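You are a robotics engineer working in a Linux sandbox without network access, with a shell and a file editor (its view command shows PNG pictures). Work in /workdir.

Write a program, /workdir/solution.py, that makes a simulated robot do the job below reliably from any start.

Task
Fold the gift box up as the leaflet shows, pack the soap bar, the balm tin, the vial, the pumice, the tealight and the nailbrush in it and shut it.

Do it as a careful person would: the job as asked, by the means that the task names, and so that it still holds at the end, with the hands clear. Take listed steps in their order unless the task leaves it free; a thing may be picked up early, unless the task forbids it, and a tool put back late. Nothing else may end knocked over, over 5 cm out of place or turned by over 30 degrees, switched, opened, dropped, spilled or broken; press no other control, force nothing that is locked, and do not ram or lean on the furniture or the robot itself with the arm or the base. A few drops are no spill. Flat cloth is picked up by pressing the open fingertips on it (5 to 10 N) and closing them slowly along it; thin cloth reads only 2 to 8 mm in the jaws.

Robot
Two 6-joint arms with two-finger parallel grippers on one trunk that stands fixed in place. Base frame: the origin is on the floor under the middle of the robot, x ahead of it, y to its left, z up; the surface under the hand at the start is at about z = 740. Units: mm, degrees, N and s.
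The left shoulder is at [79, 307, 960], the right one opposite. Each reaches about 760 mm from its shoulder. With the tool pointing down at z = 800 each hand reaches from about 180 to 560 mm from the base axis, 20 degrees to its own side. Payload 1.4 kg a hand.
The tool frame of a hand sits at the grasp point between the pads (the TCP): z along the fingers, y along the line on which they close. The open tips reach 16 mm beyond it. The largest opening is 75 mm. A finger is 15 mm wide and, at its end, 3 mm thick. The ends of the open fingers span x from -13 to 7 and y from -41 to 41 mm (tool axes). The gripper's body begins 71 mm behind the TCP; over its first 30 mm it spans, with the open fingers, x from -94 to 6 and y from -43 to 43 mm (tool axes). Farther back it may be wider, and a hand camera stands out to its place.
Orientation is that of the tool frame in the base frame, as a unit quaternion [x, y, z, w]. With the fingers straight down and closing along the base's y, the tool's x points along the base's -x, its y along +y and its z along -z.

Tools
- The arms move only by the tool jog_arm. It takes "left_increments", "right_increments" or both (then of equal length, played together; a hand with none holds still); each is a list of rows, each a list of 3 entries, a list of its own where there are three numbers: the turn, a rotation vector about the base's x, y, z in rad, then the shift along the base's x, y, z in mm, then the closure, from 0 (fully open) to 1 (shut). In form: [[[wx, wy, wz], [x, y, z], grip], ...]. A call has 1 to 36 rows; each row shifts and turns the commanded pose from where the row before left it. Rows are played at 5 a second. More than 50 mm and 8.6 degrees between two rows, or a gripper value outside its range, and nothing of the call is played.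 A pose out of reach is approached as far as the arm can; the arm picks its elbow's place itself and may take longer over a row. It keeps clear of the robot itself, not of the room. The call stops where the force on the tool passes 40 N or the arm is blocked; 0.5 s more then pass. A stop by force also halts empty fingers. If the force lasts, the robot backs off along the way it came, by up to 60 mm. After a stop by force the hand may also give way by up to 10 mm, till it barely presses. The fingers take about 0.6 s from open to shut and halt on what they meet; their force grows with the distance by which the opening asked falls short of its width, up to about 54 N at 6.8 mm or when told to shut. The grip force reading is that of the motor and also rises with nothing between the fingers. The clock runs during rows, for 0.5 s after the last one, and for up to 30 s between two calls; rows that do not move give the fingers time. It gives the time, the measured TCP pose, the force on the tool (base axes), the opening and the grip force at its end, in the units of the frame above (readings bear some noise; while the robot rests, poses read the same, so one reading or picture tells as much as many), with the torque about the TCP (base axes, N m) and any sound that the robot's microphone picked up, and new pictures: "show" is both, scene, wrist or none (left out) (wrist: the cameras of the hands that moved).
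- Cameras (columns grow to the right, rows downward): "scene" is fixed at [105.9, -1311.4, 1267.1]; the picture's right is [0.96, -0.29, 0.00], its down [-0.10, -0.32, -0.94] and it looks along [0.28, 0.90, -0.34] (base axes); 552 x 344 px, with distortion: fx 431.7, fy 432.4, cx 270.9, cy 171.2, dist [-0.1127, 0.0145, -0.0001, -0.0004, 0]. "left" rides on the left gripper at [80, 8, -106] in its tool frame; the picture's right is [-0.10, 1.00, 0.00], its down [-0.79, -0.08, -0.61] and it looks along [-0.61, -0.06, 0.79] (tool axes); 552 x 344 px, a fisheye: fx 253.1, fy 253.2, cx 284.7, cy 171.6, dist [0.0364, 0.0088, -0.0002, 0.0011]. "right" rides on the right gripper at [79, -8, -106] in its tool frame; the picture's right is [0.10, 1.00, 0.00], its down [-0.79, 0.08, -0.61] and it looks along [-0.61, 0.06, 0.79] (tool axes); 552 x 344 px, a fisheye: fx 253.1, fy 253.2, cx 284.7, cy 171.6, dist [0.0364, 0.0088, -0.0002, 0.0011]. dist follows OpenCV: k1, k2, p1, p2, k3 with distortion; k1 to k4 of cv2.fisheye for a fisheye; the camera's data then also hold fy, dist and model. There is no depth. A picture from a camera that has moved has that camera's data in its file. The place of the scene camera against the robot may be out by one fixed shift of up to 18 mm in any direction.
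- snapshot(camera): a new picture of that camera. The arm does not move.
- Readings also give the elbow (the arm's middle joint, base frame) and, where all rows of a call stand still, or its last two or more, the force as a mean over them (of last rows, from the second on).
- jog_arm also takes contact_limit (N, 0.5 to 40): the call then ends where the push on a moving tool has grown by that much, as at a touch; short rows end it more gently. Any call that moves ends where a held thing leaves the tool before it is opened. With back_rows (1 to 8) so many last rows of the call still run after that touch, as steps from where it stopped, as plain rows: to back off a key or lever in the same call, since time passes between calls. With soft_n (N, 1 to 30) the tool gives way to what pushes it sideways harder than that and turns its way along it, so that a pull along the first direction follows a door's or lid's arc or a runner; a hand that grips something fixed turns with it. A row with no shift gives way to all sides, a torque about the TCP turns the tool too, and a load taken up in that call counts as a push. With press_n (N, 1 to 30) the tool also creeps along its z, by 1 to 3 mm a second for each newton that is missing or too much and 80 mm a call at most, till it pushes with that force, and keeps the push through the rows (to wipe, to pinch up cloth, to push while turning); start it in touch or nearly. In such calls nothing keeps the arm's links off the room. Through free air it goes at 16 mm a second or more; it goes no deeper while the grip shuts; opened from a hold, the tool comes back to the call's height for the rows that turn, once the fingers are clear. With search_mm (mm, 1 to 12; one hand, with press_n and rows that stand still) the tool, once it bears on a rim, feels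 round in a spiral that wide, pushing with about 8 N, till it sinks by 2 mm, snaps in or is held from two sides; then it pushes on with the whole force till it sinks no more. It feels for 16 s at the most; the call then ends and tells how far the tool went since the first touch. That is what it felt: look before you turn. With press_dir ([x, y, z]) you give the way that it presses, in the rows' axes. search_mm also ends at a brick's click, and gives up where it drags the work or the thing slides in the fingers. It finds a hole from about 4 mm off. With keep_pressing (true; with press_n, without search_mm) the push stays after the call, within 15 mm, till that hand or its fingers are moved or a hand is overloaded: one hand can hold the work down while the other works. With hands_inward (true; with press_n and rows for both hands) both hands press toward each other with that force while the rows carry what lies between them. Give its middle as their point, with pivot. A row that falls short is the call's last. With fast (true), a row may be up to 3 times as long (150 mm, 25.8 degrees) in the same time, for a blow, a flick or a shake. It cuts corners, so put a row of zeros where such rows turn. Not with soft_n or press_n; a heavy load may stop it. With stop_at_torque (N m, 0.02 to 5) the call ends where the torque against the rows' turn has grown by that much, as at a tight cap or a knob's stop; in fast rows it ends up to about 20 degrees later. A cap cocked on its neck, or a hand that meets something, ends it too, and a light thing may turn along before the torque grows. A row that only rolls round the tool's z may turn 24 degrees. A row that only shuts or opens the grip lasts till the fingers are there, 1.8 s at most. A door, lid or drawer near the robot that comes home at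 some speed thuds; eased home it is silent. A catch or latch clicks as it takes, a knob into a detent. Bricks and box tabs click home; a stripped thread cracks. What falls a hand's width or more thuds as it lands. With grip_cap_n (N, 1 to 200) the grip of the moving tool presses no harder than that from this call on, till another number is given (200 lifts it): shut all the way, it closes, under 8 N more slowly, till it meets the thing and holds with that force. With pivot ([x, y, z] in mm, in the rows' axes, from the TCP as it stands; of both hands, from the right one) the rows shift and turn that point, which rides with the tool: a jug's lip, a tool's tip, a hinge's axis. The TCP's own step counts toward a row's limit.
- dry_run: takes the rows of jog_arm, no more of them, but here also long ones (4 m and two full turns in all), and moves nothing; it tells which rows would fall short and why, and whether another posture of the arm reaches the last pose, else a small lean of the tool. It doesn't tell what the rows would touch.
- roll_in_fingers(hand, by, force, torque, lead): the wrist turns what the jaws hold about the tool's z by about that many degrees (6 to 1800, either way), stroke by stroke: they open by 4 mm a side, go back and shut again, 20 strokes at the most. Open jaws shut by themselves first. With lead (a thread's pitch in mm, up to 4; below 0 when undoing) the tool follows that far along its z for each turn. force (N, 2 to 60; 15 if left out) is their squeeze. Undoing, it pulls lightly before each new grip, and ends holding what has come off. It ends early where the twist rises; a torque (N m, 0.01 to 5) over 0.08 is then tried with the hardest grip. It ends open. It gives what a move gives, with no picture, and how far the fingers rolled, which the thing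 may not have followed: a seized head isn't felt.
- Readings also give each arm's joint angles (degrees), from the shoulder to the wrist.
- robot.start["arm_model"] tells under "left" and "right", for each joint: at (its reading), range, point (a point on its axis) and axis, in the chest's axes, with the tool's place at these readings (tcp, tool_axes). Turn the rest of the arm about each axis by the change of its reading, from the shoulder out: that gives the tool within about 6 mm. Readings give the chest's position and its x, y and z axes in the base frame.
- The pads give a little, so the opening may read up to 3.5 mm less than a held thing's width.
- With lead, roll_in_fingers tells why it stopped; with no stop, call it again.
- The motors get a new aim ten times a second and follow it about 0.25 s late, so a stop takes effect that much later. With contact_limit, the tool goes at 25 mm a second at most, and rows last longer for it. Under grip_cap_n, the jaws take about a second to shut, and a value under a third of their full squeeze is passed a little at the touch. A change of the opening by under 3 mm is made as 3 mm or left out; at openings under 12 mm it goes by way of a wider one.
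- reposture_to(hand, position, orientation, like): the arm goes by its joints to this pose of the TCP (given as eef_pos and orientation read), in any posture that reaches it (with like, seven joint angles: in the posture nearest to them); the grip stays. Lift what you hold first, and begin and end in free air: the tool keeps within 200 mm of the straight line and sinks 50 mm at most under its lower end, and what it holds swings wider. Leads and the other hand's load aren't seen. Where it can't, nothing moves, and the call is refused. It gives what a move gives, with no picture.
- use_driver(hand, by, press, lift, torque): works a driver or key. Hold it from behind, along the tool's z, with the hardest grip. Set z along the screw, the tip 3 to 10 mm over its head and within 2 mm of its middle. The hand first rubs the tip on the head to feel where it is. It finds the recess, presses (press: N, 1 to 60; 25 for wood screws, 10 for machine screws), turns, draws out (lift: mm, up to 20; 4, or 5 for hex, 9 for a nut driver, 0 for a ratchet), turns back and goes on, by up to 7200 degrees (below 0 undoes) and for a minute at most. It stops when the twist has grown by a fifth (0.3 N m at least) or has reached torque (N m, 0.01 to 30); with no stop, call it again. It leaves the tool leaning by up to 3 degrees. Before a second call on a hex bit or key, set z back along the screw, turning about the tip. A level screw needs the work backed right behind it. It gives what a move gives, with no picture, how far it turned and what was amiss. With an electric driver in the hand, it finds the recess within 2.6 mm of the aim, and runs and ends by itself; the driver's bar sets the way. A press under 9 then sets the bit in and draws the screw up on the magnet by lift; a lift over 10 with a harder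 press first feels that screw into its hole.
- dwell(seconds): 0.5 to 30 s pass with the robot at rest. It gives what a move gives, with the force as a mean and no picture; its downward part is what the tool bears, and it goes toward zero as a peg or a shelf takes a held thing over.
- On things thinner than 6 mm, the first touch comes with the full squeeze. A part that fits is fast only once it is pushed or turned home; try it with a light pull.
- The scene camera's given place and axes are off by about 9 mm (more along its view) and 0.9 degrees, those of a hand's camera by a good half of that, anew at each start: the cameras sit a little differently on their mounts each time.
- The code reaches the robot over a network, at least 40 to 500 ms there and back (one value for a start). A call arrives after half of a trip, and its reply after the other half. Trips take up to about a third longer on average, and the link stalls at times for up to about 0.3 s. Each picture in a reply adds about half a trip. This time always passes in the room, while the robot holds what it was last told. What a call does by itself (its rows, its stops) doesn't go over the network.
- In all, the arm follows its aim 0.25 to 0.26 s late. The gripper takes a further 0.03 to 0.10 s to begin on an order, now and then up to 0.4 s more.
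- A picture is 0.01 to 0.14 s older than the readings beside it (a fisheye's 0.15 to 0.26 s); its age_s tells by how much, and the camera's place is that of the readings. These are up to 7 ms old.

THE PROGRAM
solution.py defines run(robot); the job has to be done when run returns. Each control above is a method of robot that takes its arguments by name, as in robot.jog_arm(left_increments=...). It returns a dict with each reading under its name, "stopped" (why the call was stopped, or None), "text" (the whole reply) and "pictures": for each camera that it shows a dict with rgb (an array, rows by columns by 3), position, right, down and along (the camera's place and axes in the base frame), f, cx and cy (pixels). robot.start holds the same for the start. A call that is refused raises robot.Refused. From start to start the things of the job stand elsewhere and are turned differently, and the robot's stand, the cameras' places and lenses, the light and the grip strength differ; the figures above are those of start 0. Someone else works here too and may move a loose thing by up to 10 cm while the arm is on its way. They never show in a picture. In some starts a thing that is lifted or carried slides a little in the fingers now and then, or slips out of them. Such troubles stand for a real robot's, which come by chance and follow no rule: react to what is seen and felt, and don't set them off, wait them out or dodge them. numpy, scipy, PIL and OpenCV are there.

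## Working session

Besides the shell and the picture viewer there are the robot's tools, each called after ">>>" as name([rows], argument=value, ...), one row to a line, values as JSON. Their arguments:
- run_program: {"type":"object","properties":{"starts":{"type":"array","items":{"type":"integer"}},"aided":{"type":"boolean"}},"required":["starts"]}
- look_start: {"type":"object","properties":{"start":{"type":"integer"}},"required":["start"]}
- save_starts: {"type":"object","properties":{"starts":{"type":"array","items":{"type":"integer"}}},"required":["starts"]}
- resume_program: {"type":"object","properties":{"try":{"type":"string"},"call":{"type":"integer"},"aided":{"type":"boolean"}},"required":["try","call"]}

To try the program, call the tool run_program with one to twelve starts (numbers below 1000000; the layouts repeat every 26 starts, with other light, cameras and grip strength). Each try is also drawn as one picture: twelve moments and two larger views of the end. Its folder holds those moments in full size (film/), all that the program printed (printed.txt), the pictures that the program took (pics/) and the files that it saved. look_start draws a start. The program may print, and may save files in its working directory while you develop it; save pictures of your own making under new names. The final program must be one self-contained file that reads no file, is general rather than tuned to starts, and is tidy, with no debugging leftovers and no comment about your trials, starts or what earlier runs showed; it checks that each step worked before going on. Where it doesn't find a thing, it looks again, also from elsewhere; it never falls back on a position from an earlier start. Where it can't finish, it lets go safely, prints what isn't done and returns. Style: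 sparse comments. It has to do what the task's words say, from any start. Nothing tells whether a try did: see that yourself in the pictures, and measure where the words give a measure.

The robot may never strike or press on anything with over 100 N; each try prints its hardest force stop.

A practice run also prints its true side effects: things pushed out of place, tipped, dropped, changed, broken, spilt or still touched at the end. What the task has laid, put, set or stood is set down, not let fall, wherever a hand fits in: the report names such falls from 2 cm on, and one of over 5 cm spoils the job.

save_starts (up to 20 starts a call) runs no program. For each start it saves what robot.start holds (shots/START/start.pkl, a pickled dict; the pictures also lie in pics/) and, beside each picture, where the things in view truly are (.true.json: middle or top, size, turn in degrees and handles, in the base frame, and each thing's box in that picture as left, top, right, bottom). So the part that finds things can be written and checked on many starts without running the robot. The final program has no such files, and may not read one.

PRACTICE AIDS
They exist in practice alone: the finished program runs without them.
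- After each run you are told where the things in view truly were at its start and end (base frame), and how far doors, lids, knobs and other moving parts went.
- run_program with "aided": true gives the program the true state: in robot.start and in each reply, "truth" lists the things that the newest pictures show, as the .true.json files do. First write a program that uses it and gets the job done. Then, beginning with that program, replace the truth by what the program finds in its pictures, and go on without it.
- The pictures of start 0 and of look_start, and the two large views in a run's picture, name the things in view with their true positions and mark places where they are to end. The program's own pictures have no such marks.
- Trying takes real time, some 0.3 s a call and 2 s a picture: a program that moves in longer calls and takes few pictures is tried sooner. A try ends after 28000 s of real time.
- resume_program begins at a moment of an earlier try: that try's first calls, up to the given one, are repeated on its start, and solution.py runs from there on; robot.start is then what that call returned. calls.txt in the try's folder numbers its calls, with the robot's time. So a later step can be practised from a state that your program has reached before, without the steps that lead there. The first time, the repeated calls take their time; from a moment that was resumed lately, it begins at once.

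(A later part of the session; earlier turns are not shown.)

```bash
cd /workdir; cat src/h_fold.py | sed -n 1,300p
```

```text
# ---------------------------------------------------------------- folding

TAG = {1: "L", -1: "R"}
SIDE = 49.4


def grasp(name, u, v, way, flip):
    """A grip on a panel by its faces: the fingertips at the flat place (u, v), pointing along the heading way."""
    z, y = vec(cos(way), sin(way), 0), vec(0, 0, flip)
    return name, vec(u, v, CARD / 2), np.array([np.cross(y, z), y, z]).T


def upright_grasp(name, s, u, w, lean, facing=1):
    """A grip from above on a side or an ear, w over the table, leaning toward +u, the slanted edge facing +u or -u."""
    return grasp(name + TAG[s], u, s * (104.9 + w), -s * (90 + lean), -s * facing)


def gripping(hold, shape, back=0.0, grip=None):
    name, at, R = hold
    Q, t = fold_frames(shape)[name]
    return Aim(Q @ (at - back * R[:, 2]) + t, Q @ R, TIP, grip, shape=shape)


def raised(aim, mm, **changes):
    return aim._replace(at=aim.at + mm * UP, **changes)


def carried(aim, Q, about, shift=(0, 0, 0)):
    return aim._replace(at=Q @ (aim.at - about) + about + shift, R=Q @ aim.R)


def prying(s, u, e, a, along=0, across=0, out=0, up=0):
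    """A fingertip's corner on a side's edge at the angle a, the hand rocked toward +u (e = 1) or -u as the edge rises."""
    roll, yaw, lean = (np.interp(a, (0, 2.5, 4.5, 7), turns) for turns in ((-2, 8, 16, 23), (5, 5, -1, -1), (8, 8, 14, 18)))
    ray, normal = vec(0, s * cos(a), sin(a)), vec(0, -s * sin(a), cos(a))
    return Aim(vec(u, s * 106.4, 0.5 + up) + (SIDE + out) * ray, rx(-s * lean) @ rz(s * e * yaw) @ ry(e * roll) @ DOWN,
               vec(7.5 * e - 0.5, s * 25, 16), closure(50), across * normal - along * ray)


def springs_to(held):
    """Where a crease comes to rest after it was held at an angle."""
    return max(0.0, 0.62 * held - 5.5)


class Folder(Surveyor):
    def arm_at(self, s):
        return self.left if s > 0 else self.right

    def shape(self, **angles):
        return {**self.angles, **angles}

    def pry(self, arm, u, e):
        """Lift a flat side's edge with one corner of a fingertip, rocking the tip so that its other corner stays low."""
        def rocked(*step, **more):
            return prying(arm.side, u, e, *step, **more)

        def braced(aims, step, **options):
            drags = [self.pressing._replace(push=self.pressing.push - 0.3 * aim.push * (1, 1, 0)) for aim in aims]
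            self.together({arm: aims, self.holder: drags}, step, **options)

        self.move(arm, [rocked(0, out=6, up=h) for h in (16, 5)], 14, rest=1)
        self.settle(arm)
        self.move(arm, [rocked(0, 0, -0.5, out=6), rocked(0, 1, -1), rocked(0, 3, -2), rocked(0, 5, -1.5)], 3, rest=1)
        self.tell("squeezed", arm, rocked(0).point)
        for stage in (((1, 5, -0.7), (2.5, 5.5, 0), (4.5, 6.5, 0.7)), ((7, 7, 2.3), (10, 7, 4.2)), ((15, 7, 4.8), (25, 7, 5), (38, 6.5, 5))):
            aims = [rocked(*step) for step in stage]
            braced(aims, 2, rest=1)
            self.tell("pried", arm, aims[-1].point)
            if arm.side * self.lag(arm, aims[-1])[1] < -14:
                braced([rocked(stage[-1][0], out=-10, up=16), rocked(0, out=8, up=30)], 8)
                return False
        braced([rocked(26, 2, 1), rocked(20, out=8), rocked(20, out=12, up=8)], 6)
        return True

    def fold_side(self, s):
        """Pry a side up a little, get a finger under it and swing it well past upright."""
        arm, name, out = self.arm_at(s), "side" + TAG[s], vec(0, s, 0)

        def finger(r, a=0, up=0, along=0, across=0):
            R, ray, normal = tool(0, lean, s * 12), out * cos(a) + UP * sin(a), UP * cos(a) - out * sin(a)
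            return Aim(vec(u, s * 106.4, 0.5 + up) + r * ray, R, low_corner(R, s * 25), closure(50), across * normal - along * ray)

        def swing(a, force):
            return finger(38, a, across=force)._replace(shape=self.shape(**{name: a}))

        def rocking(u, e):
            return [prying(s, u, e, 0, out=8, up=62), prying(s, u, e, 0, 5), prying(s, u, e, 10, 7, 4), prying(s, u, e, 38, 7, 5)]

        def outline(option):
            nonlocal lean
            lean = option
            return rocking(u, e) + [swing(90, 3), swing(165, 9)]

        u, e = self.choose(arm, by_cost(((20, 0, -20, -40, -55), 0, 1), ((-1, 1), -1, 8)), rocking, enough=10)
        lean, = self.prepare(arm, by_cost((range(-45, 16, 5), 10 * e, 1)), outline, [(u, -s * 28), (u, -s * 45)], 18)
        self.note(arm, (0, (u, e), None))
        if self.angles[name] < 13 and not any(self.pry(arm, u + shift, e) for shift in (0, 4, -4, 0)):
            raise Trouble("the finger slips off the side's edge")
        self.move(arm, [finger(SIDE + 6, up=h) for h in (14, 1)], 8)
        self.move(arm, [finger(SIDE, a, -14, 7 - a / 10, 4.2) for a in np.linspace(21, 70, 7)], 7)
        self.tell("up", arm, swing(0, 0).point)
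        self.move(arm, [swing(a, a / 18) for a in range(75, 166, 15)], 10)
        self.wait(6)
        self.tell("over", arm)
        bent = np.linalg.norm(arm.pushing(swing(0, 0).point)) > 7
        self.move(arm, [swing(a, f) for a, f in ((145, 2), (120, 0), (95, 0), (75, 0))] + [finger(15, up=68)], 16)
        if bent:
            self.angles.update({name: 90, "fear" + TAG[s]: -18, "bear" + TAG[s]: -18})

    def astride(self, hold, shape, width, back=0.0):
        """The grip for a shape, opened and shifted so that the panel as it stands is midway between the fingers."""
        (name, at, R), aim = hold, gripping(hold, shape, back, closure(width))
        Q, t = fold_frames(self.angles)[name]
        across = [(Q @ (at + R @ (x, 0, -h)) + t - aim.at) @ aim.R[:, 1] for x, h in ((7, 0), (-8, 0), (7, 24), (-32, 24))]
        return aim._replace(at=aim.at + aim.R[:, 1] * (max(across) + min(across)) / 2)

    def take_hold(self, holds, shape, width=60, back=42):
        """Grip panels {arm: grasp}, which brings them to the shape."""
        for arm, hold in holds.items():
            self.travel(arm, self.astride(hold, shape, width, back), alone=bool(self.other(arm).exit), rest=0)
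        self.together({arm: [self.astride(hold, shape, width)] for arm, hold in holds.items()}, 10, rest=1)
        self.settle(*holds, within=3)
        self.together({arm: [self.astride(hold, shape, 24), gripping(hold, shape, grip=closure(14)), gripping(hold, shape, grip=SHUT)]
                       for arm, hold in holds.items()}, 5, rest=2)
        for arm, hold in holds.items():
            arm.hold = gripping(hold, shape)
            arm.exit = [self.astride(hold, shape, 45), self.astride(hold, shape, 45, back)]
        for arm, hold in holds.items():
            self.tell("hold " + hold[0], arm)
            self.expect(arm, 0.8, 13, "the card")

    def hold_sides(self, arms, options, moves=lambda: ()):
        """Grip each arm's own side by the first option (u, lean, ...) that lets it carry the box through moves(...)."""
        shape = self.shape(sideL=88, sideR=88)

        def room(arm, u, lean, *rest):
            hold = upright_grasp("side", arm.side, u, 18, lean)
            aim = gripping(hold, shape, grip=SHUT)
            aims = [self.astride(hold, shape, 60, 42), aim] + [carried(aim, *move)._replace(shape=FLAT) for move in moves(*rest)]
            ears = self.gap_to_box(self.fingers(aim, closure(45)), shape, ("floor", hold[0]))
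            return min(12, ears + 2, self.rate(arm, aims, least=2)[0])

        best = -np.inf, None
        for option in options:
            best = max(best, (min(room(arm, *option) for arm in arms), option), key=lambda b: b[0])
            if best[0] >= 12:
                break
        self.note(arms[0], (max(best[0], -99), best[1], None))
        self.need(arms[0], best[0])
        self.leave(*arms)
        self.take_hold({arm: upright_grasp("side", arm.side, best[1][0], 18, best[1][1]) for arm in arms}, shape)
        self.angles.update({"side" + TAG[arm.side]: 89.0 for arm in arms})
        return best[1][2:]

    def box_gap(self, box):
        """How far the box at a place keeps from all else on the table."""
        P = rim_points(fold_frames(self.angles), RIM[::2])[0] @ rz(box[2]).T + (*box[:2], TABLE)
        balls = np.c_[P, np.zeros(len(P))]
        lying = [block for block in self.blocks.values() if block is not TRUNK and not self.in_tray(vec(*block.at, TABLE))]
        return min(gap_to_blocks(balls, lying), gap_to_blocks(balls[P[:, 2] > TABLE + 10], [TRUNK]), P[:, 0].min() - 110)

    def box_way(self, goal):
        """Places to slide the box through to a goal, or None."""
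        least = min(5, self.box_gap(self.box) - 1)
        for *shift, part in by_cost(((-30, -15, 0), 0, 1), ((-30, -15, 0, 15, 30), 0, 1), ((0, 0.5, 1), 0.5, 20)):
            via = np.r_[(self.box + goal)[:2] / 2 + shift, self.box[2] + part * (goal - self.box)[2]]
            way = [*np.linspace(self.box, via, 5)[1:], *np.linspace(via, goal, 5)[1:]]
            if all(self.box_gap(box) > least for box in way):
                return way

    def slide_box(self, way):
        moves = [(rz(box[2] - self.box[2]), np.zeros(3), self.to_box(vec(*box[:2], TABLE))[0]) for box in way]
        arms = list(self.arms.values())
        self.hold_sides(arms, by_cost(((-20, 0), 0, 0.5), ((-40, -25, -10, 5), -10, 1)), lambda: moves[1::2])
        self.together({arm: [carried(arm.hold, *move) for move in moves] for arm in arms}, 8, rest=2)
        self.box = way[-1]
        self.settle(*arms)
        self.leave(*arms)

    def make_room(self, x, steps, enough, slack):
        """Slide the box toward x ahead, in the middle, till one of the steps has room; gives that step and whether the box moved."""
        def cost(box):
            return np.linalg.norm((box - (x, 0, 0)) * (1, 0.4, 2))

        grid = by_cost((x + np.arange(-40, 41, 5), x, 1), (range(-180, 181, 10), 0, 0.4), (range(-20, 21, 5), 0, 2))
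        free = (box for box in grid if self.box_gap(box) > 6 and self.box_way(box))
        first, tried, best = next(free, self.box), [], (-np.inf, None, None)
        for box in chain([self.box] if cost(self.box) < cost(first) + slack else [], [first], free, [self.box]):
            if len(tried) < 12 and all(np.abs((box - other) / (9, 25, 4)).max() > 1 for other in tried) or box is self.box:
                tried.append(box)
                for step in steps:
                    best = max(best, (self.rehearse(step, box), box, step), key=lambda b: b[0])
                    self.tell(f"rehearsed {box} {best[0]:.0f}")
                    if best[0] >= enough:
                        break
            if best[0] >= enough or len(tried) >= 12:
                break
        room, box, step = best
        if step is None:
            raise Trouble("there is no place on the table where the hands have room")
        moved = box is not self.box
        if moved:
            self.slide_box(self.box_way(box))
        return step, moved

    def tilt(self, e):
        """With both sides in the hands, rock the tray over its front (e = -1) or back crease, so the table bends that wall."""
        def move(a, ahead):
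            return ry(e * a), vec(e * 76.6, 0, CARD / 2), vec(np.interp(a, (5, 50), (0, ahead)), 0, 0)

        if e < 0:
            options = by_cost(((-15, 0, 15), 0, 0.2), ((0, 10, 20), 10, 0.3), ((55, 65, 70, 75), 75, 2), ((40, 70, 100), 40, 0.1))
        else:
            options = by_cost(((-15, 0, 15), 0, 0.2), ((-45, -35, -25), -30, 0.3), ((32, 36, 40, 44), 42, 2), ((0,), 0, 0))
        arms = list(self.arms.values())
        top, ahead = self.hold_sides(arms, options, lambda top, ahead: [move(a, ahead) for a in np.linspace(0, top, 4)[1:]])
        angles = np.linspace(0, top, 7)
        self.together({arm: [carried(arm.hold, *move(a, ahead))._replace(push=-1.5 * UP) for a in angles[1:]] for arm in arms}, 5)
        self.wait(5)
        self.tell("tilted", self.right)
        self.together({arm: [carried(arm.hold, *move(a, ahead)) for a in angles[-2::-1]] for arm in arms}, 6, rest=2)
        self.angles["front" if e < 0 else "back"] = springs_to(top)
        self.leave(*arms)

    def fold_ear(self, s, e, most, end):
        """Turn an ear in by strokes of the wrist, far enough that it springs back to the angle end."""
        arm, name = self.arm_at(s), ("fear" if e < 0 else "bear")
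        others = self.bulk(self.other(arm))

        def shape(a):
            return self.shape(**{name + TAG[s]: a, "side" + TAG[s]: 88})

        def hold(facing, lean):
            return upright_grasp(name, s, e * (73.2 + (32 if facing == e else 46)), 32, e * lean, facing)

        def opening(a):
            return 50 if a > 70 else 65

        def stroke(facing, lean):
            """The first and last angle in reach."""
            g, start = hold(facing, lean), self.angles[name + TAG[s]]

            def fits(a, *backs):
                aims = [self.astride(g, shape(a), opening(a), back) for back in backs] + [gripping(g, shape(a), grip=SHUT)]
                return self.rate(arm, aims, others, least=4)[0] > 4

            first = last = next((a for a in start + np.arange(0, 31, 5) if fits(a, 32, 0)), None)
            while last is not None and last < most and fits(min(most, last + 5)):
                last = min(most, last + 5)
            return (-1 if first is None else last - 0.1 * abs(lean) - 0.1 * (first - start)), first, last, facing, lean

        for _ in range(3):
            score, first, last, *option = max(stroke(facing, lean) for facing in (e, -e) for lean in (0, -12, 12))
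            self.note(arm, (score, (first or 0, last or 0, *option), None))
            if score < self.angles[name + TAG[s]] + 20:
                break
            g = hold(*option)
            self.take_hold({arm: g}, shape(first), opening(first), 32)
            self.tell("ear", arm)
            self.move(arm, [gripping(g, shape(a)) for a in np.linspace(first, last, 2 + int((last - first) / 12))[1:]], 6)
            self.wait(5 if last > most - 8 else 2)
            self.tell("held", arm)
            self.expect(arm, 0.8, 6, "the ear")
            rest = max(first, min(end, springs_to(last) + 6))
            self.move(arm, [gripping(g, shape(a)) for a in np.linspace(last, rest, 6)[1:]], 6)
            self.angles[name + TAG[s]] = min(end, springs_to(last))
            arm.exit = [self.astride(g, shape(rest), 32, back) for back in (0, 32)]
            self.leave(arm)
            self.tell("off")
            if last > most - 8:
                return
        raise Trouble("an ear is out of reach")

    def roll_front(self, arm):
        """Push the front wall up, then roll the inner wall over the ears between the fingers."""
        def axes(lean_u, lean_v):
            R = tool(-90 * arm.side, lean_u, arm.side * lean_v)
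            return R, np.sign(R[0, 1])

        def raising(a, f, v, lean_u, lean_v, gap=0):
            (R, inward), shape = axes(lean_u * max(0, 1 - a / 90), lean_v), self.shape(front=a)
            at = on_panel(shape, "inner", -180.5, v, 0.5) - (gap, 0, 0)
            return Aim(at, R, vec(-0.5, inward * 5.3, 3), SHUT, f * vec(cos(15), 0, sin(15)), shape)

        def jaws(outer, inner, w, push, v, lean_u, lean_v):
            R, inward = axes(0, lean_v)
            width = max(0, inner - outer)
            return Aim(vec(inner, v, w), R, low_corner(R, inward * (width / 2 + 1e-3)), closure(width), push)

        def rolling(a, f, *option):
            top = np.clip(a - 12, a / 2, 90)
            shape = self.shape(front=90, top=top, inner=a - top)
            Q, t = fold_frames(shape)["inner"]
            u, _, w = Q @ vec(-166, 0, 0) + t - (np.interp(a, (80, 100), (3, 0)), 0, 0)
            return jaws(np.interp(a, (30, 75), (-82, -89)), u, w, f * vec(max(0, Q[0, 2]), 0, Q[2, 2]), *option)._replace(shape=shape)

        start = self.angles["front"]
```

```bash
cd /workdir; cat src/h_fold.py | sed -n 300,560p
```

```text
        def outline(*option):
            first = [raising(start, 0, *option, gap=8), raising(60, 3, *option)] if start < 80 else [rolling(10, 0, *option)]
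            return [raised(first[0], 25), *first, rolling(10, 5, *option), rolling(90, 7, *option), rolling(170, 7, *option)]

        options = by_cost((arm.side * vec(20, 40, 59), 50 * arm.side, 0.2), ((-10, 0, 10, 22), -10, 1), ((0, 12), 0, 1))
        option = self.prepare(arm, options, outline, [(20, -arm.side * 45), (45, -arm.side * 60)], 18)
        if start < 80:
            self.move(arm, [raising(start, 0, *option, gap) for gap in (8, 0)], 8)
            self.move(arm, [raising(a, 3.5 - a / 60, *option) for a in np.linspace(start + 5, 90, 7)], 7, rest=2)
        self.tell("front up", arm)
        self.move(arm, [rolling(a, 4.5, *option) for a in range(15, 106, 15)], 5)
        self.tell("rolling", arm, rolling(105, 0, *option).point)
        self.insist(arm, [jaws(outer, -35, w, -f * UP, *option) for outer, w, f in ((-87, 32, 7), (-81, 19, 8), (-78.5, 8, 8), (-78.5, 8, 2))], 5, rest=1)
        self.tell(f"rolled w{arm.width:.1f}", arm)
        for inner in (-46, -58):
            self.insist(arm, [jaws(-78.3, inner, 7, -2 * UP, *option)], 3, rest=2)
            self.tell(f"closing w{arm.width:.1f}", arm)
        pinch = jaws(-73.3, -73.3, 7, 0 * UP, *option)
        self.insist(arm, [pinch], 3, rest=3)
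        self.tell(f"pinched w{arm.width:.1f}", arm)
        self.expect(arm, 5.5, 12, "the doubled wall")
        self.angles.update(front=90, top=90, inner=90, sideL=90, sideR=90, fearL=90, fearR=90)
        self.lock_front(arm, pinch._replace(point=pinch.point * (1, 0, 1)))

    def lock_front(self, arm, pinch):
        """While one hand pinches the rolled wall, the other presses it down till its tabs click into the floor."""
        other = self.other(arm)

        def aims(v, yaw, lean):
            R, at = tool(other.side * yaw, 0, other.side * lean), vec(-71.5, other.side * v, 52)
            return [Aim(at + 40 * UP, R, TIP, SHUT), Aim(at + 7 * UP, R), Aim(at, R, push=-3 * UP), Aim(at, R, push=-20 * UP)]

        options = by_cost(((60, 80, 92), 60, 0.3), ((-50, -25, 0, 25, 50), 0, 0.4), ((5, 15, 25, 35), 10, 0.8))
        option = self.choose(other, options, aims, enough=16, avoid=self.bulk(arm, closure(20)))
        self.note(other, (self.rate(other, aims(*option), self.bulk(arm, closure(20)))[0], option, None))
        down = aims(*option)
        self.travel(other, down[0], alone=True)
        self.move(other, down[1:2], 10, rest=1)
        self.settle(other)
        self.move(other, down[2:], 4, rest=1)
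        self.tell("pressed", other)
        for grip, cap in ((SHUT, 7), (closure(16), 7), (SHUT, 25), (SHUT, 7), (closure(16), 7), (SHUT, 200), (SHUT, 7)):
            if self.clicks > 1 and cap > 7:
                break
            self.insist(arm, [pinch._replace(grip=grip)], 3, rest=5, grip_cap_n=cap)
            self.tell(f"eased w{arm.width:.1f}", other)
        self.move(arm, [pinch._replace(grip=closure(36))], rest=2, grip_cap_n=200)
        self.tell("open", other)
        self.move(other, down[2::-1], 8)
        self.move(arm, [raised(pinch, 60, grip=None)], 14)

    def hold_wall(self, arm, avoid, shapes, force=5):
        """Grip the front wall or the hand's own side, clear of the other arm's sweep, and bear down on it."""
        def hold(side, along, lean, w):
            """The grasp, and how far back along the fingers its approach begins."""
            if side:
                return upright_grasp("side", arm.side, along, w, -lean), (64 - w) / cos(lean)
            name, at, R = grasp("front", -76.6 - w, -arm.side * along, -arm.side * lean, arm.side)
            return (name, at + (0, 0, 3.3), R), (64 - w) / cos(lean)

        def aims(*option):
            g, back = hold(*option)
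            fingers = self.fingers(gripping(g, self.angles), closure(45))
            held = ("floor", g[0]) if option[0] else ("floor", "front", "top", "inner", "fearL", "fearR")
            clear = min(self.gap_to_box(fingers, shape, held) for shape in shapes) > 6
            return [gripping(g, self.angles, back, closure(45)), gripping(g, self.angles, 0, SHUT)] if clear else []

        options = by_cost(((0, 1), 1, 5), ((-75, -60, -45, -30, -15), -45, 0.3), ((0, 15, 30, 45, 55, 60), 15, 0.6), ((20, 33), 20, 1.5))
        option = self.choose(arm, options, aims, enough=12, avoid=avoid, shapes=shapes)
        self.note(arm, (self.rate(arm, aims(*option), avoid, shapes)[0], option, None))
        g, back = hold(*option)
        self.take_hold({arm: g}, self.angles, 45, back)
        self.move(arm, [arm.hold._replace(push=-force * UP)])
        arm.exit.insert(0, arm.hold)

    def raise_lid(self, arm):
        """Slip the fingers under a wing from the side and swing the back wall and the lid up."""
        s, name = arm.side, "wing" + TAG[arm.side]

        def push(a, f, yaw, lean_u, lean_v, out=0):
            lid = np.interp(a, (0, 98, 135), (0, 8, 45))
            shape, R = self.shape(back=a - lid, lid=lid), tool(s * yaw, lean_u, s * lean_v)
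            Q, t = fold_frames(shape)[name]
            at = Q @ vec(205, s * 126, 0) + t
            X = (at + FINGER_SKIN @ R.T - t) @ Q
            at = at - Q[:, 2] * X[outside(name, X[:, :2]) < 0, 2].max() + (0, s * out, 0)
            return Aim(np.maximum(at, (0, -np.inf, 5)), R, TIP, SHUT, f * (Q[:, 2] - vec(0, s * max(0, cos(a)), 0)), shape)

        start = self.angles["back"] + self.angles["lid"]

        def outline(*pose):
            under = push(start - 5, 0, *pose, out=28)
            return [under._replace(at=under.at + (0, s * 12, 50), shape=None), under._replace(shape=None),
                    *[push(a, 1.5, *pose) for a in (start, 60, 90, 126)]]

        pose = self.choose(arm, by_cost((range(-60, 41, 20), 0, 0.3), ((-15, 0, 15), 0, 1), ((35, 45, 55), 45, 1)), outline)
        aims = outline(*pose)
        self.note(arm, (self.rate(arm, aims)[0], pose, None))
        self.leave(arm)
        self.travel(arm, aims[0])
        self.hold_wall(self.other(arm), self.rate(arm, aims)[1], [aim.shape for aim in aims[2:]])
        self.move(arm, [aims[1]._replace(at=aims[1].at + 12 * UP)], 12, rest=1)
        self.settle(arm)
        self.move(arm, [aims[1], push(start - 5, 0, *pose)], 4)
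        self.tell("under", arm)
        self.move(arm, [push(a, 2.5, *pose) for a in np.linspace(start + 10, 126, 10)], 9)
        self.wait(10)
        self.tell("lid", arm)
        self.move(arm, [push(a, 0, *pose) for a in (110, 90, 70, 50)] + [push(50, 0, *pose, out=45)], 14)
        self.angles.update(back=44, lid=12)
        self.tell("off")

    def hooking(self, hold, depth, shape):
        """Come down astride a panel of the leaning lid, draw it up to the shape with the rear finger, and grip it."""
        end, aims = gripping(hold, shape, grip=SHUT), []
        for t in np.linspace(0, 1, 5):
            now = gripping(hold, {n: a + t * (shape[n] - a) for n, a in self.angles.items()})
            width, at = 66 - 42 * t, now.at + depth * (end.R - now.R)[:, 2]
            aims.append(now._replace(at=at, R=end.R, point=TIP + (0, np.sign(end.R[0, 1]) * width / 2, 0), grip=closure(width)))
        behind = aims[0]._replace(at=aims[0].at + (21, 0, 0))
        return [behind._replace(at=behind.at + (depth + 22) * UP), behind, *aims[1:], end._replace(grip=closure(14)), end]

    def turn_lid_panel(self, arm, options, make, enough):
        """Grip a wing or the flap and carry it through shapes, while the other hand holds the tray."""
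        def outline(*option):
            hold, depth, shapes = make(*option)
            return self.hooking(hold, depth, shapes[0]) + [gripping(hold, shape, grip=SHUT) for shape in shapes[1:]]

        option = self.choose(arm, options, outline, enough=enough)
        (hold, depth, shapes), aims = make(*option), outline(*option)
        self.note(arm, (self.rate(arm, aims)[0], option, None))
        self.leave(self.other(arm))
        self.travel(arm, aims[0])
        self.hold_wall(self.other(arm), self.rate(arm, aims)[1], [shapes[0], shapes[-1]])
        self.move(arm, aims[1:2], 10, rest=1)
        self.tell("behind", arm, aims[1].point)
        self.move(arm, aims[2:6], 8, rest=1)
        self.tell("drawn", arm, aims[5].point)
        self.move(arm, aims[6:8], 8, rest=2)
        self.tell("caught", arm)
        self.expect(arm, 0.8, 6, "the card")
        self.move(arm, aims[8:], 6)
        self.wait(5)
        self.tell("held", arm)
        self.expect(arm, 0.8, 6, "the card")
        name = hold[0]
        self.angles[name] = springs_to(shapes[-1][name])
        loose = {**shapes[-1], name: self.angles[name] + 4}
        self.move(arm, [gripping(hold, {**loose, name: a}) for a in np.linspace(shapes[-1][name], loose[name], 5)[1:]], 6)
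        self.move(arm, [gripping(hold, loose, grip=closure(24))], rest=2)
        end = gripping(hold, self.angles)._replace(R=gripping(hold, loose).R)
        arm.exit = [end._replace(grip=closure(34)), end._replace(at=end.at - 45 * end.R[:, 2])]
        self.leave(arm)
        self.tell("off")

    def fold_wing(self, s):
        name = "wing" + TAG[s]

        def make(tilt, lid):
            shapes = [self.shape(**{name: a}, back=80, lid=lid, flap=min(0, 140 - a)) for a in np.linspace(0, 149, 9)]
            return grasp(name, 234, s * 130, 180 + s * tilt, -s), 18, shapes

        self.turn_lid_panel(self.arm_at(s), by_cost(((32, 40, 48), 40, 1), ((10, 20, 30), 15, 0.5)), make, 9)

    def bend_flap(self, arm):
        def make(top, v, tilt, flip, first, last):
            path = np.linspace((min(85, first - 18), max(18, first - 85), 0), (last - 8, 8, top), 9)
            shapes = [self.shape(back=back, lid=lid, flap=flap) for back, lid, flap in path]
            return grasp("flap", 284, arm.side * v, 180 + arm.side * tilt, flip), 26, shapes

        self.turn_lid_panel(arm, by_cost(((115, 125, 135), 135, 3), ((0, 35), 35, 0.1), ((-15, 0, 15), 0, 0.3), ((-1, 1), 0, 0),
                                         ((95, 105, 115), 105, 0.4), ((38, 48, 58), 52, 0.6)), make, 20)

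    def shut_lid(self, arm):
        """Draw the lid over with one finger, pinch the flap in with the other, and press the lid home."""
        sprung, start, s = self.angles, min(165, self.angles["back"] + self.angles["lid"]), arm.side
        upright = max(start + 1, min(157, start + 1.22 * (90 - sprung["back"])))

        def push(a, f, v, slant, least, width=72, gap=0, slope=None):
            """The rear finger on the lid, which has turned by a in all; the fingers point down at a slope."""
            back = np.interp(a, (start, upright), (sprung["back"], 90))
            shape = self.shape(back=back, lid=a - back)
            Q, t = fold_frames(shape)["lid"]
            slope = max(least, slope) if slope else np.interp(a, (60, 90, 103, 142, 157), (62, 52, 40, 38, 85))
            R = ry(slope) @ rz(-s * slant * np.interp(a, (142, 157), (1, 0))) @ np.array([(0, s, 0), (0, 0, s), (1, 0, 0)]).T
            over = np.interp(a, (103, 142), (16, 28))
            point, u = (vec(-0.5, s * width / 2, 16 - over), 270.5) if a < 142 else (vec(-0.5, s * width / 2, 16), 270.5 - over)
            down = np.interp(a, (start, start + 30, start + 45), (0.5, 1, 3)) * np.interp(a, (120, 150), (1, 0)) * (gap == 0)
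            at = Q @ vec(u, s * v, 0) + t + R @ (0, s * min(8, gap), min(0, 8 - gap))
            return Aim(at, R, point, closure(width), f * Q[:, 2] - down * Q[:, 0], shape)

        def pinch(a, flap, f, *option):
            """Both fingertips equally far from the flap's crease, so that neither has to slide."""
            slope = max(option[2], 270 - a - flap / 2)
            return push(a, f, *option, 27 * sin(flap) / sin(flap + a + slope - 270), slope=slope)._replace(push=-f * UP)

        held = np.linspace(start, 105, 7) if start < 95 else [start]
        free = [a for a in (112, 122, 132, 142, 150) if a > held[-1] + 3]

        def outline(*option):
            return [push(start, 0, *option, gap=60), *[push(a, 2, *option) for a in (*held, *free[-2:], 157)],
                    pinch(169, 127, 3, *option), push(180, 15, *option, 60)]

        def above(aim):
            return self.lag(arm, aim)[2]

        def tucked(flap):
            over = push(157, 1.5, *option)
            self.insist(arm, [over], 5, rest=2)
            self.tell("over", arm, over.point)
            if above(over) > 14:
                raise Trouble("a wing catches on a side")
            aims = [pinch(157, a, 1.8, *option) for a in (55, 75, 95, flap)] + [pinch(a, flap, 2.2, *option) for a in (163, 169)]
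            self.insist(arm, aims[:4], 4, rest=1, grip_cap_n=25)
            self.tell("pinched", arm, aims[3].point)
            self.insist(arm, aims[4:], 4, rest=2)
            self.tell("low", arm, aims[-1].point)
            if above(aims[-1]) < 7:
                return True
            self.insist(arm, [pinch(155, flap, 1, *option)], 5)

        option = self.choose(arm, by_cost(((15, 30, 45), 35, 0.3), ((0, 15, 30), 15, 0.5), ((42, 47, 52), 44, 1)), outline)
        aims = outline(*option)
        self.note(arm, (self.rate(arm, aims)[0], option, None))
        self.travel(arm, aims[0])
        if len(held) > 1:
            self.hold_wall(self.other(arm), self.rate(arm, aims[:len(held) + 1])[1], [aims[1].shape, aims[len(held)].shape])
        self.move(arm, [push(start, 0, *option, gap=8)], 9)
        self.move(arm, [push(start, 0, *option)], 4, rest=1)
        self.tell("on", arm, aims[1].point)
        self.move(arm, [push(a, min(1.5, (a - start) / 15), *option) for a in held], 7, rest=1)
        self.tell("drawn", arm, aims[len(held)].point)
        try:
            self.angles = aims[len(held)].shape
            self.park(self.other(arm))
        finally:
            self.angles = sprung
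        if free:
            self.move(arm, [push(a, 1.8, *option) for a in free], 5)
        if start < 165 and not any(map(tucked, (115, 127, 137))):
            raise Trouble("the flap catches on the front wall")
        for a, f, width, slope, most in ((170, 2.5, 40, 66, 12), (171, 2.5, 60, 85, 12), (176, 3, 60, 85, 8), (180, 5, 60, 85, 3), (180, 14, 60, 85, 8)):
            aim = push(a, f, *option, width, slope=slope)
            self.insist(arm, [aim], 5, rest=2, grip_cap_n=200)
            self.tell(f"{a} {f} {above(aim):.0f}", arm, aim.point)
            if above(aim) > (most if start < 165 else 12):
                raise Trouble("the lid does not go down")
        self.wait(12)
        self.move(arm, [push(180, 0, *option, 60, gap) for gap in (0, 20, 70)], 5)
        self.angles = self.shape(back=90, lid=90)
        self.tell("off", arm, aim.point)

    def tell(self, *a):
        pass
```

```bash
cd /workdir; cat src/g_look.py src/g_survey.py
```

```text
# ---------------------------------------------------------------- looking

# The table as a grid of cells: rows along x, columns along y.
CELL = 4.0
GRID = np.stack(np.meshgrid(np.arange(0, 1000, CELL), np.arange(-760, 760, CELL), indexing="ij"), -1)
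# A hand picture with the joint angles that it was taken at.
Shot = namedtuple("Shot", "arm q pic")
# Views of the blank in postures like those of the work: target u and v, distance, yaw, pitch and sideways lean.
BLANK_VIEWS = ((60, 0, 340, -70, 0, 0), (-110, -30, 220, -105, 0, 0), (0, 60, 220, -35, 0, 35),
               (200, 0, 240, 0, 30, 0), (170, 60, 240, 0, 15, 30), (0, 60, 220, 105, 0, 0))


def from_above(pic, camera, xy, z):
    """A picture's colours at places on a level plane, and which of them it shows from steeply enough."""
    d = np.concatenate([xy, np.full(xy.shape[:-1] + (1,), z)], -1) - camera[0]
    uv = pic.pixels(d @ camera[1])
    rgb = cv2.remap(cv2.GaussianBlur(pic.rgb, (0, 0), 0.7), *uv.astype(np.float32).transpose(2, 0, 1), cv2.INTER_LINEAR)
    return rgb, pic.holds(uv) & (uv[..., 1] < 245) & (unit(d)[..., 2] < -0.42)


def stamp(outlines, yaw, size):
    """Outlines turned by yaw and drawn as grid cells round the middle of a square."""
    mask = np.zeros((2 * size + 1,) * 2, np.uint8)
    for outline in outlines:
        cv2.fillPoly(mask, [np.rint(16 * ((outline @ rz(yaw)[:2, :2].T)[:, ::-1] / CELL + size)).astype(np.int32)], 1, shift=4)
    return mask


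def best_match(votes, outlines, yaws):
    """Where outlines lie on cells that vote for them, with a rim of cells against: (share of agreement, place and yaw)."""
    size, found = int(max(np.linalg.norm(o, axis=1).max() for o in outlines) / CELL) + 8, []
    for yaw in yaws:
        mask = stamp(outlines, yaw, size)
        kernel = 2.0 * mask - cv2.dilate(mask, np.ones((13, 13)))
        score = cv2.filter2D(votes.astype(np.float32), -1, kernel, borderType=cv2.BORDER_CONSTANT) / np.abs(kernel).sum()
        found.append((score.max(), vec(*GRID[np.unravel_index(score.argmax(), score.shape)], yaw)))
    return max(found, key=lambda f: f[0])


class Looker(Mover):
    """Finds things with the hands' cameras."""

    def __init__(self, robot):
        super().__init__(robot)
        self.shots = []
        self.balance = {hand: white_balance(robot.start["pictures"][hand]) for hand in HANDS}

    def photograph(self, arm, goal=None):
        if goal is not None:
            self.travel(arm, goal, 0.0)
        self.wait(1.3)
        pic = develop(self.robot.snapshot(camera=arm.name)["pictures"][arm.name], self.balance[arm.name])
        self.shots.append(Shot(arm, arm.q - BACKLASH * arm.trend, pic))
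        return pic

    def votes(self, judge, z=TABLE):
        """The mean over the pictures of what judge says of each cell's colour; 0 is no opinion."""
        total, count = 0.0, 1e-6
        for arm, q, pic in self.shots:
            rgb, shown = from_above(pic, arm.camera(q=q), GRID, z)
            vote = judge(rgb, pic) * shown
            total, count = total + vote, count + np.abs(vote)
        return total / count

    def view_aim(self, arm, target, far, yaw, pitch, lean=0.0):
        """An aim from which the hand's camera has a point of the box frame in the clear part of its picture."""
        out = heading(self.to_world(target)[0] - arm.points[0]) - self.box[2]
        R = rz(out) @ ry(-pitch) @ rx(-arm.side * lean) @ rz(yaw) @ DOWN
        return Aim(target - far * R @ arm.mount[1] @ unit(vec(0, -0.3, 1)), R, arm.mount[0], 0.0)

    def view(self, arm, target, far, yaw, pitch, lean=0, shun=()):
        """The possible view that is nearest to the one asked for, and its yaw."""
        def aims(far, yaw, pitch, lean):
            aim = self.view_aim(arm, target, far, yaw, pitch, lean)
            if any(abs(yaw - y) < 40 for y in shun) or aim.at[2] - target[2] < 0.55 * far:
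                return []
            fingers = self.fingers(aim)
            return [aim] if min(self.gap_to_box(fingers, self.angles), self.gap_to_room(fingers)) > 25 else []

        other = self.other(arm)
        views = by_cost((far + vec(-40, 0, 60), far, 0.3), (range(-105, 106, 35), yaw, 0.4), (range(-15, 46, 15), pitch, 1),
                        (np.unique([0, lean / 2, lean]), lean, 1.2))
        view = self.choose(arm, views, aims, enough=20, avoid=self.bulk(other) if other.exit else None)
        return aims(*view)[0], view[1]

    def find_box(self):
        """Look over the table till the box is seen."""
        self.shots, frames = [], fold_frames(self.angles)
        outlines = [(flat @ frames[name][0].T + frames[name][1])[:, :2] for name, flat in BORDERS.items()]
        for inward, lift, pitch in ((38, 10, 0), (15, 0, 10), (55, 0, 20)):
            for arm in self.arms.values():
                self.learn_mount(arm, self.photograph(arm, vec(inward, lift, 85, 95 - lift - pitch, 90, 0)))
                self.photograph(arm, vec(inward - 45, lift, 85, 90 - lift - pitch, 90, 0))
            votes = self.votes(lambda rgb, pic: is_card(rgb) - 1.0 * is_ground(rgb))
            share, box = best_match(votes, outlines, range(-90, 91, 5))
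            if share > 0.45:
                self.box = box
                self.forget_box(12, 3)
                return
        raise Trouble("the box is not to be seen")

    def calibrate(self):
        """Learn each arm's errors from views of the flat blank."""
        for arm in self.arms.values():
            s, good, bad = arm.side, 0, 0
            for u, v, far, yaw, pitch, lean in BLANK_VIEWS * 2:
                pic = self.photograph(arm, self.view(arm, vec(u, s * v, 0), far, s * yaw, pitch, lean)[0])
                self.learn_mount(arm, pic)
                good, bad = (good + 1, 0) if self.see_box(arm, pic) else (good, bad + 1)
                self.saw(arm, pic, {})
                if good == len(BLANK_VIEWS):
                    break
                if bad == 2:
                    self.find_box()
            else:
                raise Trouble(f"the {arm.name} hand's camera does not make out the flat box")

    def look(self, arm, target, loose, far):
        """Find the box's place and its loose creases (name: spread), from another side if need be."""
        if not self.other(arm).exit:
            self.park(self.other(arm))
        tried, (mm, deg) = [], (35, 9) if self.upset else (10, 4)
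        for attempt in range(5):
            if attempt == 3:
                self.find_box()
                self.park(self.other(arm))
                tried, mm, deg = [], 20, 6
            aim, yaw = self.view(arm, target, far, -35 * arm.side, 0, shun=tried)
            pic, before, fits = self.photograph(arm, aim), self.belief, []
            tried.append(yaw)
            for afresh in (False, True):
                if afresh:
                    self.glimpse_box(arm, pic, loose, mm, deg)
                self.forget_box(6, 2)
                fit = self.see_box(arm, pic, {name: 4 for name in loose})
                if fit and fit["share"] > 0.7 - 0.06 * attempt:
                    fits.append((fit["count"] * fit["share"], fit, self.belief))
                self.belief = before
            if fits:
                _, self.last_fit, self.belief = max(fits, key=lambda f: f[0])
            self.saw(arm, pic, loose)
            if fits:
                self.upset = False
                return self.last_fit
        raise Trouble("the box does not look as it should")

    def saw(self, *a):
        pass


# ---------------------------------------------------------------- the things to pack

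COLOURS = dict(cream=(245, 243, 228), green=(140, 185, 146), orange=(245, 196, 122), yellow=(228, 203, 145), label=(238, 215, 207),
               white=(242, 240, 240), grey=(210, 207, 199), lilac=(242, 214, 252), bristle=(122, 114, 98), wood=(208, 179, 132))
# Sizes, the height of its pattern, the least match that counts, and the pattern's parts: colour, place, length, width (0: a disc).
Thing = namedtuple("Thing", "long wide high mark least parts")
THINGS = {
    "soap bar": Thing(55, 36, 19, 19, 0.28, (("cream", 0, 55, 35), ("green", 0, 24, 35))),
    "balm tin": Thing(41, 41, 18, 18, 0.4, (("orange", 0, 38, 0),)),
    "vial": Thing(61, 30, 18, 17, 0.34, (("yellow", 6, 45, 27), ("label", 6, 29, 16), ("white", -24, 14, 15))),
    "pumice": Thing(56, 36, 19, 14, 0.5, (("grey", 0, 55, 35),)),
    "tealight": Thing(38, 38, 16, 15, 0.55, (("lilac", 0, 38, 0),)),
    "nailbrush": Thing(62, 28, 19, 15, 0.42, (("bristle", 0, 56, 22),)),
}
BOARD, BOARD_TOP = vec(130, 60), TABLE + 8
# Where a thing lies (x, y and the height that it rests on), its heading, and how well its pattern matched.
Spot = namedtuple("Spot", "at turn score")


def likeness(rgb, colour, white):
    """How much each colour is like a named one, from 0 to 1, in a picture that clips at white."""
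    seen = np.minimum(rgb, white)
    gain = (seen[..., 1] + 1) / min(COLOURS[colour][1], white[1])
    (red, blue), (red0, blue0) = tints(seen), tints(np.minimum(np.multiply.outer(gain, COLOURS[colour]), white))
    light = np.log(gain) / np.where(gain > 1, 0.28, 0.8 if colour == "bristle" else 0.4)
    return np.exp(-((red - red0) ** 2 + (blue - blue0) ** 2) / (2 * 0.1 ** 2) - light ** 2 / 2).astype(np.float32)


def square(middle, reach, cell):
    steps = np.arange(-round(reach / cell), round(reach / cell) + 1) * cell
    return np.stack(np.meshgrid(steps, steps, indexing="ij"), -1) + middle


def edge_ways(layers, cell, faint):
    """For each cell a vector at twice its edge's heading, of about unit length unless the edge is faint."""
    gx, gy = np.gradient(ndimage.gaussian_filter(layers, (0, 1.5 / cell, 1.5 / cell)), cell, axis=(1, 2))
    ways = ((gx + 1j * gy) ** 2).sum(0) / ((gx ** 2 + gy ** 2).sum(0) + faint ** 2)
    return np.dstack([ways.real, ways.imag]).astype(np.float32)


@lru_cache(maxsize=None)
def pattern(name, yaw, cell):
    """Kernels for a thing's edges and for each of its coloured parts."""
    along, across = np.moveaxis(square(0, 38, cell) @ rz(yaw)[:2, :2], -1, 0)
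    masks = []
    for _, at, long, wide in THINGS[name].parts:
        out = np.maximum(np.abs(along - at) - long / 2, np.abs(across) - wide / 2) if wide else np.hypot(along - at, across) - long / 2
        inside = np.clip(0.5 - out / cell, 0, 1).astype(np.float32)
        masks = [mask * (1 - inside) for mask in masks] + [inside]
    ways = edge_ways(np.array(masks), cell, 0.3)
    return ways / np.linalg.norm(ways, axis=-1).sum(), [mask / mask.sum() for mask in masks]


def match_thing(name, pic, camera, middle, reach, cell, yaws, taken):
    thing, best, places = THINGS[name], Spot(middle, 0, 0), square(middle[:2], reach, cell)
    rgb, shown = from_above(pic, camera, square(middle[:2], reach + 38, cell), middle[2] + thing.mark)
    ways = edge_ways(np.array([*tints(rgb), 0.5 * np.log(rgb.mean(-1) + 20)]), cell, 0.012) * shown[..., None]
    likes = [likeness(rgb, part[0], pic.white) * shown for part in thing.parts]
    free = np.all([np.linalg.norm(places - at[:2], axis=-1) > 25 for at in taken], 0)
    for yaw in yaws if thing.long > thing.wide else (0,):
        edges, masks = pattern(name, int(yaw), cell)
        colours = np.maximum([cv2.matchTemplate(like, mask, cv2.TM_CCORR) for like, mask in zip(likes, masks)], 0)
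        score = cv2.matchTemplate(ways, edges, cv2.TM_CCORR) * colours.prod(0) ** (0.4 / len(masks)) * free
        if score.max() > best.score:
            best = Spot(vec(*places[np.unravel_index(score.argmax(), score.shape)], middle[2]), yaw, score.max())
    return best


def spot_thing(name, pic, camera, middle, reach, taken):
    """The best match for a thing within reach of a place, lying at that place's height and not on places taken."""
    rough = match_thing(name, pic, camera, middle, reach, 2, range(0, 360, 12), taken)
    return match_thing(name, pic, camera, rough.at, 4, 1, rough.turn + np.arange(-10, 11, 2), taken)


def corners(half):
    return half * vec((1, 1), (-1, 1), (-1, -1), (1, -1))


class Surveyor(Looker):
    """Knows where the boards, the things on them and whatever else is on the table lie."""

    def __init__(self, robot):
        super().__init__(robot)
        self.boards, self.spots = [], {}

    def find_boards(self):
        wood = self.votes(lambda rgb, pic: (likeness(rgb, "wood", pic.white) > 0.5) - 1.0 * is_table(rgb), BOARD_TOP)
        self.boards = []
        for _ in range(2):
            share, at = best_match(wood, [corners(BOARD)], range(0, 180, 2))
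            if share > 0.35:
                self.boards.append(Block(at[:2], at[2], BOARD, BOARD_TOP))
                wood[beyond(self.boards[-1], GRID) < 0] = -1

    def find_clutter(self):
        """Blocks round all that stands on the table besides the blank, the boards and the things."""
        votes = self.votes(lambda rgb, pic: is_table(rgb) - 0.02 * (is_ground(rgb) | is_card(rgb)))
        parts = ndimage.label(ndimage.binary_opening(votes > 0, iterations=2))[0]
        table = np.argwhere(parts == np.bincount(parts[parts > 0]).argmax())
        top = cv2.fillConvexPoly(np.zeros(votes.shape, np.uint8), cv2.convexHull(table[:, ::-1].astype(np.int32)), 1)
        flat = (GRID - self.box[:2]) @ rz(self.box[2])[:2, :2]
        known = [outside(name, flat) for name in PANELS] + [beyond(block, GRID) for block in self.boards]
        known += [np.linalg.norm(GRID - spot.at[:2], axis=-1) - 35 for spot in self.spots.values()]
        parts, count = ndimage.label(ndimage.binary_opening((votes < 0) & (top > 0) & (np.min(known, 0) > 10), iterations=3))
        blocks = []
        for k in range(1, count + 1):
            at, size, angle = cv2.minAreaRect(GRID[parts == k].astype(np.float32))
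            half = vec(*size) / 2 + 4
            blocks += [Block(vec(*at), angle, half, TABLE + 45), Block(vec(*at), angle, np.maximum(half - 25, 0), TABLE + min(120, 2 * min(half)))]
        return blocks

    def in_tray(self, at, margin=0):
        return (np.abs(self.to_box(at)[0][:2] - (2, 0)) < vec(72, 103) - margin).all()

    def spot_things(self, arm, pic, middle, reach):
        """Note the things that a picture shows near a place, and name them."""
        camera, seen = arm.camera(), []

        def find(name):
            taken = [self.spots[n].at for n in seen]
            spot = spot_thing(name, pic, camera, vec(*middle[:2], TABLE + 5), reach, taken)
            around = square(spot.at[:2], 44, 4)
            rgb = from_above(pic, camera, around, BOARD_TOP)[0][np.linalg.norm(around - spot.at[:2], axis=-1) > 36]
            wood = (likeness(rgb, "wood", pic.white) > 0.5).mean() > 0.3
            height = TABLE + CARD if self.in_tray(spot.at) else BOARD_TOP if wood else TABLE
            spot = spot_thing(name, pic, camera, vec(*spot.at[:2], height), 8, taken)
            moved = np.linalg.norm((spot.at - self.spots[name].at)[:2]) if name in self.spots else 50
            return spot.score / THINGS[name].least * np.interp(moved, (10, 20, 130, 200), (1.4, 1, 1, 0.8)), spot

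        found = {name: find(name) for name in THINGS}
        while found and found[name := max(found, key=lambda n: found[n][0])][0] > 1:
            self.set_spot(name, found.pop(name)[1])
            seen.append(name)
            found.update({n: find(n) for n, (_, spot) in found.items() if np.linalg.norm((spot.at - self.spots[name].at)[:2]) < 25})
        self.spotted(arm, pic, {**{n: f[1] for n, f in found.items()}, **{n: self.spots[n] for n in seen}}, seen)
        return seen

    def spotted(self, *a):
        pass

    def set_spot(self, name, spot):
        thing, self.spots[name] = THINGS[name], spot
        self.blocks[name] = Block(spot.at[:2], spot.turn, vec(thing.long, thing.wide) / 2, spot.at[2] + thing.high)

    def nearest_arm(self, at):
        return self.left if at[1] > self.box[1] / 2 else self.right

    def look_for_things(self, arm, place, far, reach, shun=()):
        if self.in_tray(place, -60):
            self.park(self.other(arm))
        aim, yaw = self.view(arm, self.to_box(vec(*place[:2], BOARD_TOP + 10))[0], far, 0, 0, shun=shun)
        return self.spot_things(arm, self.photograph(arm, aim), place, reach), yaw

    def search(self, names, near):
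        """Look for things near a place first, then over the box, then all over the table, with either camera."""
        places = sorted((vec(x, y, TABLE) for x in (300, 450, 600) for y in range(-525, 526, 150)), key=lambda p: np.linalg.norm(p[:2] - near[:2]))
        looks = [(self.nearest_arm(p), p) for p in [near, *places[:4], self.to_world(np.zeros(3))[0], *places[4:]]]
        looks.insert(3, (self.other(looks[0][0]), near))
        for arm, place in looks:
            try:
                names = set(names) - set(self.look_for_things(arm, place, 290, 150)[0])
            except Trouble:
                continue
            if not names:
                return
        raise Trouble("not to be found: " + ", ".join(sorted(names)))

    def survey(self):
        self.blocks["unknown"] = Block(WORK[:2], 0, vec(900, 900), TABLE + 30)
        self.find_box()
        self.calibrate()
        self.find_boards()
        for board in self.boards:
            self.look_for_things(self.nearest_arm(board.at), vec(*board.at, TABLE), 290, 130)
        missing = [name for name in THINGS if name not in self.spots]
        if missing:
            bare = min(self.boards or [TRUNK], key=lambda b: sum(beyond(b, spot.at[:2]) < 0 for spot in self.spots.values()))
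            self.search(missing, vec(*bare.at, TABLE))
        del self.blocks["unknown"]
        self.blocks.update(enumerate(self.boards + self.find_clutter()))
```

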